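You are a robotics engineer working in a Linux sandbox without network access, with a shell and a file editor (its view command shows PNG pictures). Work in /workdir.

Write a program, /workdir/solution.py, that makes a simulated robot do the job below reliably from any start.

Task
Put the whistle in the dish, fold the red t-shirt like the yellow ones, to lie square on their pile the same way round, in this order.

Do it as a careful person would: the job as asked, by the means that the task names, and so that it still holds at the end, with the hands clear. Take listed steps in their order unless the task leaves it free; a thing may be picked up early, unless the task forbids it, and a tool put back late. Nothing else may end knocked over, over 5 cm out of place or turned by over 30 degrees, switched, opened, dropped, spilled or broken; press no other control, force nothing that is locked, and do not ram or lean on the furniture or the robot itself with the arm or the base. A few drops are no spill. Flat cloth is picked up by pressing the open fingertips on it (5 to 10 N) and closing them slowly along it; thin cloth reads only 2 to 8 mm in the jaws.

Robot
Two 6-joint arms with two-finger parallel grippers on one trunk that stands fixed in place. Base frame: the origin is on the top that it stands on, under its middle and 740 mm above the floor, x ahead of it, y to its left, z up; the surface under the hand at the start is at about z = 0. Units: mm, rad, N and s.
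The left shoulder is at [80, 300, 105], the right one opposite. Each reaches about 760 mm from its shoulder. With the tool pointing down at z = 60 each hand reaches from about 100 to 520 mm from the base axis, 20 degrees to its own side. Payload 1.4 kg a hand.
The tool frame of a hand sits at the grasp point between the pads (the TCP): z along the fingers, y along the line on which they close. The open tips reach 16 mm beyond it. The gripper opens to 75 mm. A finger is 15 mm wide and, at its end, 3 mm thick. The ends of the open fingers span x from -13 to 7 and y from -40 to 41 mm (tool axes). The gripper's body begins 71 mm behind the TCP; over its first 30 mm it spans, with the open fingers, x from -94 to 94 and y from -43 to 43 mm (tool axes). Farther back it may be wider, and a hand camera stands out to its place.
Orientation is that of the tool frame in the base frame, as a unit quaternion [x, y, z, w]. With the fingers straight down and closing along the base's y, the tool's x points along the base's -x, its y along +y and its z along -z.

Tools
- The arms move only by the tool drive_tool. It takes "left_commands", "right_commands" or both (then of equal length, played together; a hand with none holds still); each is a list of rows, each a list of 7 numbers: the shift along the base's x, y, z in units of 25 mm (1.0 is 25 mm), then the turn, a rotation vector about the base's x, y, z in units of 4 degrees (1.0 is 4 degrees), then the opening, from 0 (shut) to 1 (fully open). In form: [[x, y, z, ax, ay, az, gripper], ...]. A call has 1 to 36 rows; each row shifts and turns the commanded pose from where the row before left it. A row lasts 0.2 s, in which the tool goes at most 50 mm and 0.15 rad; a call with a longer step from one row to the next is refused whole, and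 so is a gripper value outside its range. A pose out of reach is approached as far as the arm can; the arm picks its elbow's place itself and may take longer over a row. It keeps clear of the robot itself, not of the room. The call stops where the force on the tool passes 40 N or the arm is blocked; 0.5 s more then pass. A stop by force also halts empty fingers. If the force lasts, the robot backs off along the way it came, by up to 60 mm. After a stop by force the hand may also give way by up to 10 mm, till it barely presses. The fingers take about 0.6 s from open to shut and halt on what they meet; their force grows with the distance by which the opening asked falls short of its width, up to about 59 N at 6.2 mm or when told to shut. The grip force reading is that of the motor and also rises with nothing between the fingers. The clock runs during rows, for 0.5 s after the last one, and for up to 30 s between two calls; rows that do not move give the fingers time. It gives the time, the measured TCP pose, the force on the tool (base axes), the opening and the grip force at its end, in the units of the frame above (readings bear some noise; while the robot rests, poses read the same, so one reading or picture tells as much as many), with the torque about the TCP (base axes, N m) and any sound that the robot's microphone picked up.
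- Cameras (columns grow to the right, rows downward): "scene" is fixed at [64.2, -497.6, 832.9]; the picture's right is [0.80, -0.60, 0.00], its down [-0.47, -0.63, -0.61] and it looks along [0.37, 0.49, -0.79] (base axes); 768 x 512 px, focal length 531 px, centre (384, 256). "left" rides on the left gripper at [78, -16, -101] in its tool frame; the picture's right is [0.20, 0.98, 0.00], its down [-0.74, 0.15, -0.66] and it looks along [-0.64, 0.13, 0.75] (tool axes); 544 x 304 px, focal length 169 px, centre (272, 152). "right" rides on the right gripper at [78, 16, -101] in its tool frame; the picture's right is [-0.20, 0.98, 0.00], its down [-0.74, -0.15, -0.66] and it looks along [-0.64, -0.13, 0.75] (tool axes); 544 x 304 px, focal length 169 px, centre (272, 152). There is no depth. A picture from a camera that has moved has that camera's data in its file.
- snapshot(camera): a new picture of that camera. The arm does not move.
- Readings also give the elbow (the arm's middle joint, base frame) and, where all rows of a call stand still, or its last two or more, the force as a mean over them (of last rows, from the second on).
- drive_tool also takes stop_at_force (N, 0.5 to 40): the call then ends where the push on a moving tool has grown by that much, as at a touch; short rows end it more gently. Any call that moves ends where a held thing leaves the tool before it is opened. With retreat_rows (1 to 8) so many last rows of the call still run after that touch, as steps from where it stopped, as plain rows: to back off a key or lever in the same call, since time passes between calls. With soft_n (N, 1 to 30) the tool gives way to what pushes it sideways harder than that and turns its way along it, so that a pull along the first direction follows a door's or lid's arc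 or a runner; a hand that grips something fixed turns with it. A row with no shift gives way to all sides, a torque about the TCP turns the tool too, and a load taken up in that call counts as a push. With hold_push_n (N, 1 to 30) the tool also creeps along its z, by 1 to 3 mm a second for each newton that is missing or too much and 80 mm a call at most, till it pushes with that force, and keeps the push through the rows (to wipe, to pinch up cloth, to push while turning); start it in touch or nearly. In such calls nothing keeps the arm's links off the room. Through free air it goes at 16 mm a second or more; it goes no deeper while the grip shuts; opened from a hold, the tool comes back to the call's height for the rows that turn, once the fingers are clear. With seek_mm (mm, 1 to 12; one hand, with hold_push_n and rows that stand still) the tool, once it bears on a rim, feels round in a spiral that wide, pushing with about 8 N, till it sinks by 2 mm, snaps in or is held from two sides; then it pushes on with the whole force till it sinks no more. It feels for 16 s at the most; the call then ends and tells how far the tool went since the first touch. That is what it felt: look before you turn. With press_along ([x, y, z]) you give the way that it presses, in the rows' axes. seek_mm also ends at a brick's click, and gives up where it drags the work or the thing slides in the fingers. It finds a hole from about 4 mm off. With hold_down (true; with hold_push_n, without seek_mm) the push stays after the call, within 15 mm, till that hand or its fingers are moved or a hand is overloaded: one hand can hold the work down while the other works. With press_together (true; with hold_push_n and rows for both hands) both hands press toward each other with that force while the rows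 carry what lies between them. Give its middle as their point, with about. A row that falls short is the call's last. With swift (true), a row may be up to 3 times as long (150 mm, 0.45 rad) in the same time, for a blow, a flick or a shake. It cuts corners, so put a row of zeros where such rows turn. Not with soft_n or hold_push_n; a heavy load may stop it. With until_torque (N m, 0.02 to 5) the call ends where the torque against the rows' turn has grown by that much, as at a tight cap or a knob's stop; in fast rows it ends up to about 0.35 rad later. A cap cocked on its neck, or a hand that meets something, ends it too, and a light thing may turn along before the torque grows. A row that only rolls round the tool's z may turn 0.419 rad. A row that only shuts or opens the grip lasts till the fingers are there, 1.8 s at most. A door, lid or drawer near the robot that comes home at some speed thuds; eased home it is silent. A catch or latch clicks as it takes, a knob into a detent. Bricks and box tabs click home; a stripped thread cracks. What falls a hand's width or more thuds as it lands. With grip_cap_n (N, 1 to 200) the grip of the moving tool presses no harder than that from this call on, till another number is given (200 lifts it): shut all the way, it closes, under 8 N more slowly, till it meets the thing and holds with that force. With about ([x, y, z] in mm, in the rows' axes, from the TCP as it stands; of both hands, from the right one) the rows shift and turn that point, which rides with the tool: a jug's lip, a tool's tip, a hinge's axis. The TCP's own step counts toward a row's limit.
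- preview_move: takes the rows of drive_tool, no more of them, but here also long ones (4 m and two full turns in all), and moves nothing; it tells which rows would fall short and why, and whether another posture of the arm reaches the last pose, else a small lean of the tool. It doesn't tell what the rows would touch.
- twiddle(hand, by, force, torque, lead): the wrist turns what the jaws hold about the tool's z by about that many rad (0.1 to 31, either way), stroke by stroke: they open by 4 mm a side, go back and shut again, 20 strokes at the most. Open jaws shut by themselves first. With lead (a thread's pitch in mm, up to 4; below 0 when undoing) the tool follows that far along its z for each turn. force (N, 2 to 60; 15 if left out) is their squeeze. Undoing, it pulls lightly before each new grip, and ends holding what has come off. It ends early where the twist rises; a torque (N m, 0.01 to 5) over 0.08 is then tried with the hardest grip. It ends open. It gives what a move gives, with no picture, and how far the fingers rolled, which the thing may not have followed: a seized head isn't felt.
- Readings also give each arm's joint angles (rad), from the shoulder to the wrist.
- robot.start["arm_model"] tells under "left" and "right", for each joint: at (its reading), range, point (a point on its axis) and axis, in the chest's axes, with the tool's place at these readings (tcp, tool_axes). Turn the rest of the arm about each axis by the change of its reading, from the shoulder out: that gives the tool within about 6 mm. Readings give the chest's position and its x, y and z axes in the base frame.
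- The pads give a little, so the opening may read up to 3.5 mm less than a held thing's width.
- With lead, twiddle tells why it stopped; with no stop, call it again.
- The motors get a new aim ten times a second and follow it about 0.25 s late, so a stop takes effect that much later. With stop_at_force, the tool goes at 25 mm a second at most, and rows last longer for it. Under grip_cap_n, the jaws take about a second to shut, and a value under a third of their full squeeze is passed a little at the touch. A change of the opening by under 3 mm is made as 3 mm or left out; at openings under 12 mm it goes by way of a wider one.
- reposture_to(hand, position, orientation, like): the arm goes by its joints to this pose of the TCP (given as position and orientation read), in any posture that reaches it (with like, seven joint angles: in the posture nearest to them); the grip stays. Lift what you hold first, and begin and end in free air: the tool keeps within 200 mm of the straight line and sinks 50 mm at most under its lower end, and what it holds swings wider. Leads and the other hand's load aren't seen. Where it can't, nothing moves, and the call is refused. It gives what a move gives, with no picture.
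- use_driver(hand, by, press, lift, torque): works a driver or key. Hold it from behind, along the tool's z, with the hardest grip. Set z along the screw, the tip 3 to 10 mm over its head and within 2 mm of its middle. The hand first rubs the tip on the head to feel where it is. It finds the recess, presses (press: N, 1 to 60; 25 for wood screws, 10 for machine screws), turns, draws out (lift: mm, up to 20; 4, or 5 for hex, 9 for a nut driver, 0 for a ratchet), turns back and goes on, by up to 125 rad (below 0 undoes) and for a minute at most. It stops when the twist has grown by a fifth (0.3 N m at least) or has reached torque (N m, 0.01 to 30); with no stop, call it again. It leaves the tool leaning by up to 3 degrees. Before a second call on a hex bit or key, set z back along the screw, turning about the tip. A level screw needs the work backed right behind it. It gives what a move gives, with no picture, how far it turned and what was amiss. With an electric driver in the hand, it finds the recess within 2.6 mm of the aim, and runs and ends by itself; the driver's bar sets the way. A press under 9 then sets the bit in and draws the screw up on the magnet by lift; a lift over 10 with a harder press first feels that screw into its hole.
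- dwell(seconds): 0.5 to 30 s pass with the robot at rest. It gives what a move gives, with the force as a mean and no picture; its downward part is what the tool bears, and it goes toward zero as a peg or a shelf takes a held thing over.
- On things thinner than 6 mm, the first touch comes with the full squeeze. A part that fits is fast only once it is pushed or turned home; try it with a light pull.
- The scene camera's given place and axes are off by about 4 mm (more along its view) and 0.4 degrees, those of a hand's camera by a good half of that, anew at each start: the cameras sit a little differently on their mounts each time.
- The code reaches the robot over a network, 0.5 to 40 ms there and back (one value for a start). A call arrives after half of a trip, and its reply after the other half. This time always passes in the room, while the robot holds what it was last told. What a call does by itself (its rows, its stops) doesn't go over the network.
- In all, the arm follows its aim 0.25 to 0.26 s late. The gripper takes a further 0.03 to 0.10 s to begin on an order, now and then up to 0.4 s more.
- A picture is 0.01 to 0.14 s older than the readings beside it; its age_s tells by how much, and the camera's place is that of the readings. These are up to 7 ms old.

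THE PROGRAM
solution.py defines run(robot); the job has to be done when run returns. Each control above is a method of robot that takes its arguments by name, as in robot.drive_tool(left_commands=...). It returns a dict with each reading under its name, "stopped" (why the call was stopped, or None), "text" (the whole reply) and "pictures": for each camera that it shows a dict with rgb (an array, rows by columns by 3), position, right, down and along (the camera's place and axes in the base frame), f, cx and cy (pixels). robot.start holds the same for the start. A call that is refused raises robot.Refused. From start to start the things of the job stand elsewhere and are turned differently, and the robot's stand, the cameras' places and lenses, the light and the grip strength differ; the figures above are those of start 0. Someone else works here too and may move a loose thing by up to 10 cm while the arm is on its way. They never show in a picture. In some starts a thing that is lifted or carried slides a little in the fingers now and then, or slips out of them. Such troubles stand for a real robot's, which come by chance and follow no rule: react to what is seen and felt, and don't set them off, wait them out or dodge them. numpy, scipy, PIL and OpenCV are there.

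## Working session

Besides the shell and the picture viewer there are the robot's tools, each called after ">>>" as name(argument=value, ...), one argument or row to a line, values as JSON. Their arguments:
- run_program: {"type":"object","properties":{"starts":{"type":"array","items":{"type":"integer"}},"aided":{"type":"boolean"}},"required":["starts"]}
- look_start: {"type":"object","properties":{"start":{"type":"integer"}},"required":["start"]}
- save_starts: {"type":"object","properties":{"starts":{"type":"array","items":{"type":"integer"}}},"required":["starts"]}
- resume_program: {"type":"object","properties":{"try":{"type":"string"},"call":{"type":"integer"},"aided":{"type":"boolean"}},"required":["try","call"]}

Start 0 reads:
time: 0.0
left_position: [398.8, 295.2, 119.6]
left_orientation: [-0.001, 1.0, -0.003, -0.004]
left_force: [0.5, 0.3, -0.2]
left_ft_torque: [0.03, -0.02, -0.03]
left_gripper_width: 75.0
left_grip_force: 0.1
left_joint angles: [0.009, 0.443, 0.0, 1.304, 1.403, 1.566, 0.012]
left_elbow: [192.9, 299.0, 343.9]
right_position: [397.2, -294.6, 118.1]
right_orientation: [0.002, 1.0, 0.004, -0.016]
right_force: [0.3, 0.1, -0.8]
right_ft_torque: [-0.03, -0.01, -0.01]
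right_gripper_width: 75.0
right_grip_force: 0.1
right_joint angles: [0.01, 0.459, 0.0, 1.292, 1.422, 1.564, 0.016]
right_elbow: [196.9, -299.2, 342.1]
chest position: [0.1, 0.0, 105.0]
chest axes: [[1.0, 0.0, 0.0], [0.0, 1.0, 0.0], [0.0, 0.0, 1.0]]
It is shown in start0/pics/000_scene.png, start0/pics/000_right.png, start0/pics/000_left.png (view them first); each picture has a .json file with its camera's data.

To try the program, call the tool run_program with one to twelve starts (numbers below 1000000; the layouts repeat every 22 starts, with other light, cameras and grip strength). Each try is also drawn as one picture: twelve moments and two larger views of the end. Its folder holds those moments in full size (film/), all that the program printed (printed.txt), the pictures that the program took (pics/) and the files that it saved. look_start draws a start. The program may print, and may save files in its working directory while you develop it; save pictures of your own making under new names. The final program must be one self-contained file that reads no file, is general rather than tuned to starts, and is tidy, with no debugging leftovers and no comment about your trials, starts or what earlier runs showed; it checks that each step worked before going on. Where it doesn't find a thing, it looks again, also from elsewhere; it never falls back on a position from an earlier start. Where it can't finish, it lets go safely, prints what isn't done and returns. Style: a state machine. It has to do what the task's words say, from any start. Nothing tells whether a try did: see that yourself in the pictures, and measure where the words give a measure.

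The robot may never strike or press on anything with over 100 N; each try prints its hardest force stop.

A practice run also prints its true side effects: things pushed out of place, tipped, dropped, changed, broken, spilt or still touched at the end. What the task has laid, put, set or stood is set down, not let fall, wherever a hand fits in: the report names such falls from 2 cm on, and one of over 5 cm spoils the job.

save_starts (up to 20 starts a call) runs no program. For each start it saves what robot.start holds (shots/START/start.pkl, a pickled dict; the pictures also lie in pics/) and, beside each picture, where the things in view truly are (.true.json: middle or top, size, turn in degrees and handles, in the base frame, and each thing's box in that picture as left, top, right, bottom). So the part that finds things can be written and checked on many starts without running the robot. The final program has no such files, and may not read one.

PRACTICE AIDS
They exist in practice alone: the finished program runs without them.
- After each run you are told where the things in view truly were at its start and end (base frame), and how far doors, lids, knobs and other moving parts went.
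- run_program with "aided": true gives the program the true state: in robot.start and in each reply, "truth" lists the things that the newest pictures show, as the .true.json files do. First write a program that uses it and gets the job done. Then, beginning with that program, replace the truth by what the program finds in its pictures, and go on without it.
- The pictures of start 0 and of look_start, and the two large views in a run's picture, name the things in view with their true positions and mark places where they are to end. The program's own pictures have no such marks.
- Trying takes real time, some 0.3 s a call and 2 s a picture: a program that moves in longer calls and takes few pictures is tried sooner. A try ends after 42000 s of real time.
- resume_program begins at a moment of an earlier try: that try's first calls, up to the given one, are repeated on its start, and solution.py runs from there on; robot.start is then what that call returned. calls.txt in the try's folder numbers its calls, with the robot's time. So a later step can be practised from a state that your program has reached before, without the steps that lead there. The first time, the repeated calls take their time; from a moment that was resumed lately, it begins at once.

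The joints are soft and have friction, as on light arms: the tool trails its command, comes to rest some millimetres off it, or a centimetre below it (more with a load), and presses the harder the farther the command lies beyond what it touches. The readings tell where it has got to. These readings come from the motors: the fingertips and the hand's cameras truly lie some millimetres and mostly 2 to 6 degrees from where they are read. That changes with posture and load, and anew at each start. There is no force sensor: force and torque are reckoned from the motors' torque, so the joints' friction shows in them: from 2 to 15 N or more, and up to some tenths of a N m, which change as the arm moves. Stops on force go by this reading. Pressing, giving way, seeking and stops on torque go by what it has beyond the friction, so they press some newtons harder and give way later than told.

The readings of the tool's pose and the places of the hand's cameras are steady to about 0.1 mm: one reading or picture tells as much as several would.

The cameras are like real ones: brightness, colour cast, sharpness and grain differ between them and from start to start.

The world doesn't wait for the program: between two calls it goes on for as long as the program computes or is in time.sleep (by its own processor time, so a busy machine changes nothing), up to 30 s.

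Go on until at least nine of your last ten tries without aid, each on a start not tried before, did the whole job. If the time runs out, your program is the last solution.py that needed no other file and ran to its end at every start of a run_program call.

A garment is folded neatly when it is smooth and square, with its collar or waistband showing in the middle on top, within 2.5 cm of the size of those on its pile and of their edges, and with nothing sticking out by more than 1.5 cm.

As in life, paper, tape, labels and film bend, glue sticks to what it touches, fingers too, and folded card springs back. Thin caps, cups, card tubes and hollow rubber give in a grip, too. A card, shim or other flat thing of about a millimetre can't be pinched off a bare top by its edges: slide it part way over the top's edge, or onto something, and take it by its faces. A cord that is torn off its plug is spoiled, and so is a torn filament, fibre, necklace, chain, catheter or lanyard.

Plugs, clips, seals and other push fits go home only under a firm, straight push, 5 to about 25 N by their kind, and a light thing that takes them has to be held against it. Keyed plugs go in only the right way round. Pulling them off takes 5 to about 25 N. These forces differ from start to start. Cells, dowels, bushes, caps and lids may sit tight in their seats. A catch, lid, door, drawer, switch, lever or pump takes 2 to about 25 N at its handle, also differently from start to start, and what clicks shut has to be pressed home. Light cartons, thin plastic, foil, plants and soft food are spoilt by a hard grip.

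```bash
cd /workdir; ls -laR . | head -50; cat start0/pics/*.json; nproc; free -g; python3 -c "import numpy, scipy, cv2, PIL; print(numpy.__version__, scipy.__version__, cv2.__version__, PIL.__version__)"; python3 --version; pip list 2>/dev/null
```

```text
.:
total 16
drwxr-xr-x  4 agent agent 4096 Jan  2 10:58 .
drwxr-xr-x 22 root  root  4096 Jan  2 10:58 ..
drwxr-xr-x  2 agent agent 4096 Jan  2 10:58 pics
drwxr-xr-x  3 agent agent 4096 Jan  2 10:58 start0

./pics:
total 8
drwxr-xr-x 2 agent agent 4096 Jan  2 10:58 .
drwxr-xr-x 4 agent agent 4096 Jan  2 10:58 ..

./start0:
total 12
drwxr-xr-x 3 agent agent 4096 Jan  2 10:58 .
drwxr-xr-x 4 agent agent 4096 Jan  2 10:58 ..
drwxr-xr-x 2 agent agent 4096 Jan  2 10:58 pics

./start0/pics:
total 1156
drwxr-xr-x 2 agent agent   4096 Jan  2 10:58 .
drwxr-xr-x 3 agent agent   4096 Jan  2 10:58 ..
-rw-r--r-- 1 agent agent    195 Jan  1  1970 000_left.json
-rw-r--r-- 1 agent agent 266815 Jan  1  1970 000_left.png
-rw-r--r-- 1 agent agent    198 Jan  1  1970 000_right.json
-rw-r--r-- 1 agent agent 253971 Jan  1  1970 000_right.png
-rw-r--r-- 1 agent agent    195 Jan  1  1970 000_scene.json
-rw-r--r-- 1 agent agent 632760 Jan  1  1970 000_scene.png
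{"position": [321.5, 279.7, 220.5], "right": [-0.2041, 0.979, -0.0058], "down": [0.7437, 0.1589, 0.6494], "along": [0.6366, 0.1283, -0.7605], "f": 169.1, "cx": 272.0, "cy": 152.0, "age_s": 0.118}{"position": [322.8, -280.2, 221.1], "right": [0.2078, 0.9782, -0.0019], "down": [0.7578, -0.1598, 0.6326], "along": [0.6185, -0.1328, -0.7745], "f": 169.1, "cx": 272.0, "cy": 152.0, "age_s": 0.102}{"position": [64.2, -497.6, 832.9], "right": [0.8007, -0.5991, 0.0], "down": [-0.4726, -0.6316, -0.6146], "along": [0.3682, 0.4921, -0.7889], "f": 530.9, "cx": 384.0, "cy": 256.0, "age_s": 0.105}2
               total        used        free      shared  buff/cache   available
Mem:               3           0           3           0           0           3
Swap:              0           0           0
2.3.5 1.16.1 4.12.0 12.3.0
Python 3.13.15
```

View /workdir/start0/pics/000_scene.png

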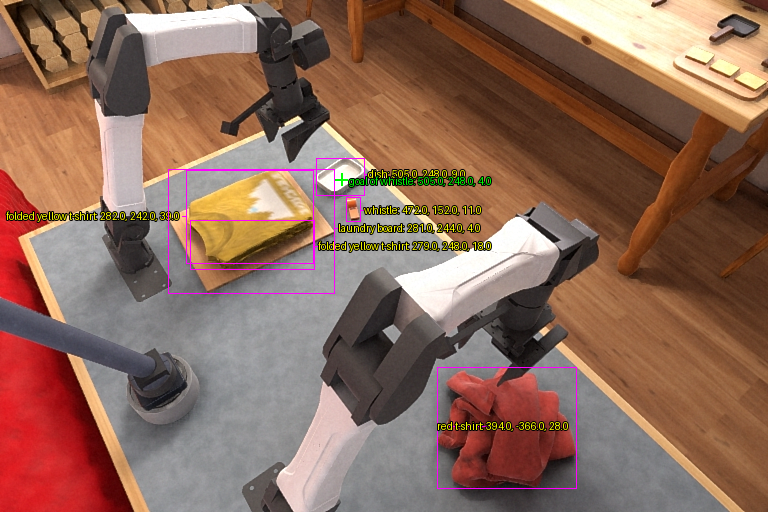

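View /workdir/start0/pics/000_right.png

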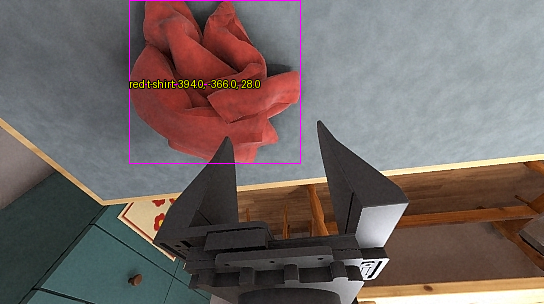

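View /workdir/start0/pics/000_left.png

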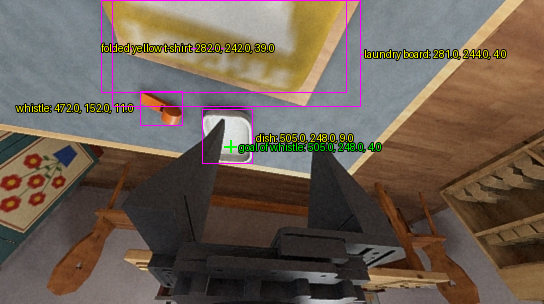

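>>> save_starts(
  starts=[0,1,2,3,4,5,6,7,8,9,10,11,12,13,14,15,16,17,18,19],
)

```text
shots/0: start.pkl, pics/000_scene.true.json, pics/000_right.true.json, pics/000_left.true.json
shots/1: start.pkl, pics/000_scene.true.json, pics/000_right.true.json, pics/000_left.true.json
shots/2: start.pkl, pics/000_scene.true.json, pics/000_right.true.json, pics/000_left.true.json
shots/3: start.pkl, pics/000_scene.true.json, pics/000_right.true.json, pics/000_left.true.json
shots/4: start.pkl, pics/000_scene.true.json, pics/000_right.true.json, pics/000_left.true.json
shots/5: start.pkl, pics/000_scene.true.json, pics/000_right.true.json, pics/000_left.true.json
shots/6: start.pkl, pics/000_scene.true.json, pics/000_right.true.json, pics/000_left.true.json
shots/7: start.pkl, pics/000_scene.true.json, pics/000_right.true.json, pics/000_left.true.json
shots/8: start.pkl, pics/000_scene.true.json, pics/000_right.true.json, pics/000_left.true.json
shots/9: start.pkl, pics/000_scene.true.json, pics/000_right.true.json, pics/000_left.true.json
shots/10: start.pkl, pics/000_scene.true.json, pics/000_right.true.json, pics/000_left.true.json
shots/11: start.pkl, pics/000_scene.true.json, pics/000_right.true.json, pics/000_left.true.json
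shots/12: start.pkl, pics/000_scene.true.json, pics/000_right.true.json, pics/000_left.true.json
shots/13: start.pkl, pics/000_scene.true.json, pics/000_right.true.json, pics/000_left.true.json
shots/14: start.pkl, pics/000_scene.true.json, pics/000_right.true.json, pics/000_left.true.json
shots/15: start.pkl, pics/000_scene.true.json, pics/000_right.true.json, pics/000_left.true.json
shots/16: start.pkl, pics/000_scene.true.json, pics/000_right.true.json, pics/000_left.true.json
shots/17: start.pkl, pics/000_scene.true.json, pics/000_right.true.json, pics/000_left.true.json
shots/18: start.pkl, pics/000_scene.true.json, pics/000_right.true.json, pics/000_left.true.json
shots/19: start.pkl, pics/000_scene.true.json, pics/000_right.true.json, pics/000_left.true.json
```

>>> save_starts(
  starts=[20,21,22,23,24,25,26,27,28,29,30,31,32,33,34,35,36,37,38,39],
)

```text
shots/20: start.pkl, pics/000_scene.true.json, pics/000_right.true.json, pics/000_left.true.json
shots/21: start.pkl, pics/000_scene.true.json, pics/000_right.true.json, pics/000_left.true.json
shots/22: start.pkl, pics/000_scene.true.json, pics/000_right.true.json, pics/000_left.true.json
shots/23: start.pkl, pics/000_scene.true.json, pics/000_right.true.json, pics/000_left.true.json
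shots/24: start.pkl, pics/000_scene.true.json, pics/000_right.true.json, pics/000_left.true.json
shots/25: start.pkl, pics/000_scene.true.json, pics/000_right.true.json, pics/000_left.true.json
shots/26: start.pkl, pics/000_scene.true.json, pics/000_right.true.json, pics/000_left.true.json
shots/27: start.pkl, pics/000_scene.true.json, pics/000_right.true.json, pics/000_left.true.json
shots/28: start.pkl, pics/000_scene.true.json, pics/000_right.true.json, pics/000_left.true.json
shots/29: start.pkl, pics/000_scene.true.json, pics/000_right.true.json, pics/000_left.true.json
shots/30: start.pkl, pics/000_scene.true.json, pics/000_right.true.json, pics/000_left.true.json
shots/31: start.pkl, pics/000_scene.true.json, pics/000_right.true.json, pics/000_left.true.json
shots/32: start.pkl, pics/000_scene.true.json, pics/000_right.true.json, pics/000_left.true.json
shots/33: start.pkl, pics/000_scene.true.json, pics/000_right.true.json, pics/000_left.true.json
shots/34: start.pkl, pics/000_scene.true.json, pics/000_right.true.json, pics/000_left.true.json
shots/35: start.pkl, pics/000_scene.true.json, pics/000_right.true.json, pics/000_left.true.json
shots/36: start.pkl, pics/000_scene.true.json, pics/000_right.true.json, pics/000_left.true.json
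shots/37: start.pkl, pics/000_scene.true.json, pics/000_right.true.json, pics/000_left.true.json
shots/38: start.pkl, pics/000_scene.true.json, pics/000_right.true.json, pics/000_left.true.json
shots/39: start.pkl, pics/000_scene.true.json, pics/000_right.true.json, pics/000_left.true.json
```

```bash
cd /workdir; ls shots/0 shots/0/pics; cat shots/0/pics/000_scene.true.json; echo; python3 -c "
import pickle
d=pickle.load(open('shots/0/start.pkl','rb'))
for k,v in d.items():
    if k=='pictures':
        for c,p in v.items(): print(c,{a:(b if a!='rgb' else b.shape) for a,b in p.items()})
    else: print(k,':',v)
"
mkdir -p dev; cat > dev/montage.py <<'E'
import sys, cv2, numpy as np
def montage(files, cols, out, scale=1.0, labels=None):
    ims=[]
    for i,f in enumerate(files):
        im=cv2.imread(f) if isinstance(f,str) else f
        if scale!=1: im=cv2.resize(im,None,fx=scale,fy=scale,interpolation=cv2.INTER_AREA if scale<1 else cv2.INTER_CUBIC)
        im=im.copy()
        if labels is not None: cv2.putText(im,str(labels[i]),(5,20),0,0.6,(0,255,255),2)
        ims.append(im)
    h=max(i.shape[0] for i in ims); w=max(i.shape[1] for i in ims)
    rows=(len(ims)+cols-1)//cols
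    M=np.zeros((rows*h,cols*w,3),np.uint8)
    for i,im in enumerate(ims):
        r,c=divmod(i,cols); M[r*h:r*h+im.shape[0],c*w:c*w+im.shape[1]]=im
    cv2.imwrite(out,M)
E
python3 -c "
import sys; sys.path.insert(0,'dev')
from montage import montage
montage([f'shots/{i}/pics/000_scene.png' for i in range(12)],3,'dev/m0.png',0.8,list(range(12)))
montage([f'shots/{i}/pics/000_scene.png' for i in range(12,24)],3,'dev/m1.png',0.8,list(range(12,24)))
"
```

```text
shots/0:
pics
start.pkl

shots/0/pics:
000_left.json
000_left.png
000_left.true.json
000_right.json
000_right.png
000_right.true.json
000_scene.json
000_scene.png
000_scene.true.json
{"time_s": 0.0, "things": [{"name": "whistle", "centre": [472.0, 152.0, 11.0], "size": [51.0, 18.0, 22.0], "yaw": 66.0, "tilt": 0, "foot_top_z": [0.0, 22.0], "box": [346, 197, 360, 221]}, {"name": "dish", "top": [505.0, 248.0, 4.0], "size": [88.0, 58.0], "yaw": -170.0}, {"name": "red t-shirt", "centre": [394.0, -366.0, 28.0], "corners": [[282.0, -382.0, 2.0], [452.0, -463.0, 11.0], [487.0, -339.0, 33.0], [372.0, -258.0, 9.0]], "top_z": 85.0, "own_corners": [[420.0, -312.0, 36.0], [419.0, -369.0, 1.0], [364.0, -412.0, 1.0], [396.0, -258.0, 15.0]], "lies_open": 0.2, "neck": [337.0, -343.0, 2.0], "box": [437, 367, 576, 488]}, {"name": "folded yellow t-shirt", "centre": [282.0, 242.0, 39.0], "size": [189.0, 229.0, 21.0], "yaw": 86.0, "tilt": 0, "foot_top_z": [29.0, 50.0], "box": [186, 170, 313, 263]}, {"name": "folded yellow t-shirt", "centre": [279.0, 248.0, 18.0], "size": [189.0, 229.0, 21.0], "yaw": 86.0, "tilt": 0, "foot_top_z": [6.0, 30.0], "box": [190, 220, 314, 269]}, {"name": "dish", "centre": [505.0, 248.0, 9.0], "size": [100.0, 70.0, 18.0], "yaw": -170.0, "tilt": 0, "foot_top_z": [0.0, 18.0], "box": [316, 158, 364, 195]}, {"name":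 "laundry board", "centre": [281.0, 244.0, 4.0], "size": [220.0, 270.0, 8.0], "yaw": 86.0, "tilt": 0, "foot_top_z": [0.0, 8.0], "box": [168, 169, 334, 293]}]}
stopped : None
text : time: 0.0
left_position: [398.8, 295.2, 119.6]
left_orientation: [-0.001, 1.0, -0.003, -0.004]
left_force: [0.5, 0.3, -0.2]
left_ft_torque: [0.03, -0.02, -0.03]
left_gripper_width: 75.0
left_grip_force: 0.1
left_joint angles: [0.009, 0.443, 0.0, 1.304, 1.403, 1.566, 0.012]
left_elbow: [192.9, 299.0, 343.9]
right_position: [397.2, -294.6, 118.1]
right_orientation: [0.002, 1.0, 0.004, -0.016]
right_force: [0.3, 0.1, -0.8]
right_ft_torque: [-0.03, -0.01, -0.01]
right_gripper_width: 75.0
right_grip_force: 0.1
right_joint angles: [0.01, 0.459, 0.0, 1.292, 1.422, 1.564, 0.016]
right_elbow: [196.9, -299.2, 342.1]
chest position: [0.1, 0.0, 105.0]
chest axes: [[1.0, 0.0, 0.0], [0.0, 1.0, 0.0], [0.0, 0.0, 1.0]]
time : 0.0
left_position : [398.8, 295.2, 119.6]
left_orientation : [-0.001, 1.0, -0.003, -0.004]
left_force : [0.5, 0.3, -0.2]
left_ft_torque : [0.03, -0.02, -0.03]
left_gripper_width : 75.0
left_grip_force : 0.1
left_joint angles : [0.009, 0.443, 0.0, 1.304, 1.403, 1.566, 0.012]
left_elbow : [192.9, 299.0, 343.9]
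right_position : [397.2, -294.6, 118.1]
right_orientation : [0.002, 1.0, 0.004, -0.016]
right_force : [0.3, 0.1, -0.8]
right_ft_torque : [-0.03, -0.01, -0.01]
right_gripper_width : 75.0
right_grip_force : 0.1
right_joint angles : [0.01, 0.459, 0.0, 1.292, 1.422, 1.564, 0.016]
right_elbow : [196.9, -299.2, 342.1]
chest position : [0.1, 0.0, 105.0]
chest axes : [[1.0, 0.0, 0.0], [0.0, 1.0, 0.0], [0.0, 0.0, 1.0]]
scene {'position': array([  64.2, -497.6,  832.9]), 'right': array([ 0.8007, -0.5991,  0.    ]), 'down': array([-0.4726, -0.6316, -0.6146]), 'along': array([ 0.3682,  0.4921, -0.7889]), 'f': 530.9, 'cx': 384.0, 'cy': 256.0, 'age_s': 0.105, 'rgb': (512, 768, 3)}
right {'position': array([ 322.8, -280.2,  221.1]), 'right': array([ 0.2078,  0.9782, -0.0019]), 'down': array([ 0.7578, -0.1598,  0.6326]), 'along': array([ 0.6185, -0.1328, -0.7745]), 'f': 169.1, 'cx': 272.0, 'cy': 152.0, 'age_s': 0.102, 'rgb': (304, 544, 3)}
left {'position': array([321.5, 279.7, 220.5]), 'right': array([-0.2041,  0.979 , -0.0058]), 'down': array([0.7437, 0.1589, 0.6494]), 'along': array([ 0.6366,  0.1283, -0.7605]), 'f': 169.1, 'cx': 272.0, 'cy': 152.0, 'age_s': 0.118, 'rgb': (304, 544, 3)}
arm_model : {'left': {'at': [0.0096, 0.44314, 0.00017, 1.30463, 1.40272, 1.56504, 0.01169], 'range': [[-2.58309, 3.01942], [-1.53589, 2.05949], [0.0, 0.0], [0.03491, 3.05433], [-1.53589, 1.53589], [0.03491, 3.10669], [-2.05949, 2.05949]], 'point': [[60.0, 300.0, -40.9], [80.0, 299.8, 0.0], [80.0, 299.8, 0.0], [193.2, 298.7, 238.5], [444.9, 296.3, 254.5], [483.8, 295.9, 180.1], [443.9, 296.1, 145.2]], 'axis': [[0.0, 0.0, -1.0], [0.0096, 1.0, 0.0], [0.0, 0.0, 0.0], [0.0096, 1.0, 0.0], [0.0096, 1.0, 0.0], [0.9999, -0.0096, -0.0089], [0.009, 0.0057, 0.9999]], 'slides': [False, False, False, False, False,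 False, False], 'tcp': [398.8, 295.3, 14.6], 'tool_axes': [[-1.0, -0.0021, 0.009], [-0.0021, 1.0, -0.0057], [-0.009, -0.0057, -0.9999]]}, 'right': {'at': [0.01065, 0.45937, 0.0, 1.29102, 1.42279, 1.56399, 0.01484], 'range': [[-2.58309, 3.01942], [-1.53589, 2.05949], [0.0, 0.0], [0.03491, 3.05433], [-1.53589, 1.53589], [0.03491, 3.10669], [-2.05949, 2.05949]], 'point': [[60.0, -300.0, -40.9], [80.0, -299.8, 0.0], [80.0, -299.8, 0.0], [197.0, -298.5, 236.7], [448.8, -295.9, 251.9], [485.9, -295.5, 176.7], [445.3, -295.7, 142.7]], 'axis': [[0.0, 0.0, 1.0], [-0.0106, 0.9999, 0.0], [0.0, 0.0, 0.0], [-0.0106, 0.9999, 0.0], [-0.0106, 0.9999, 0.0], [-0.9994, -0.0106, 0.0316], [-0.0317, 0.0065, -0.9995]], 'slides': [False, False, False, False, False, False, False], 'tcp': [397.2, -294.7, 13.2], 'tool_axes': [[-0.9995, 0.0043, 0.0317], [0.0045, 1.0, 0.0063], [-0.0317, 0.0065, -0.9995]]}}
```

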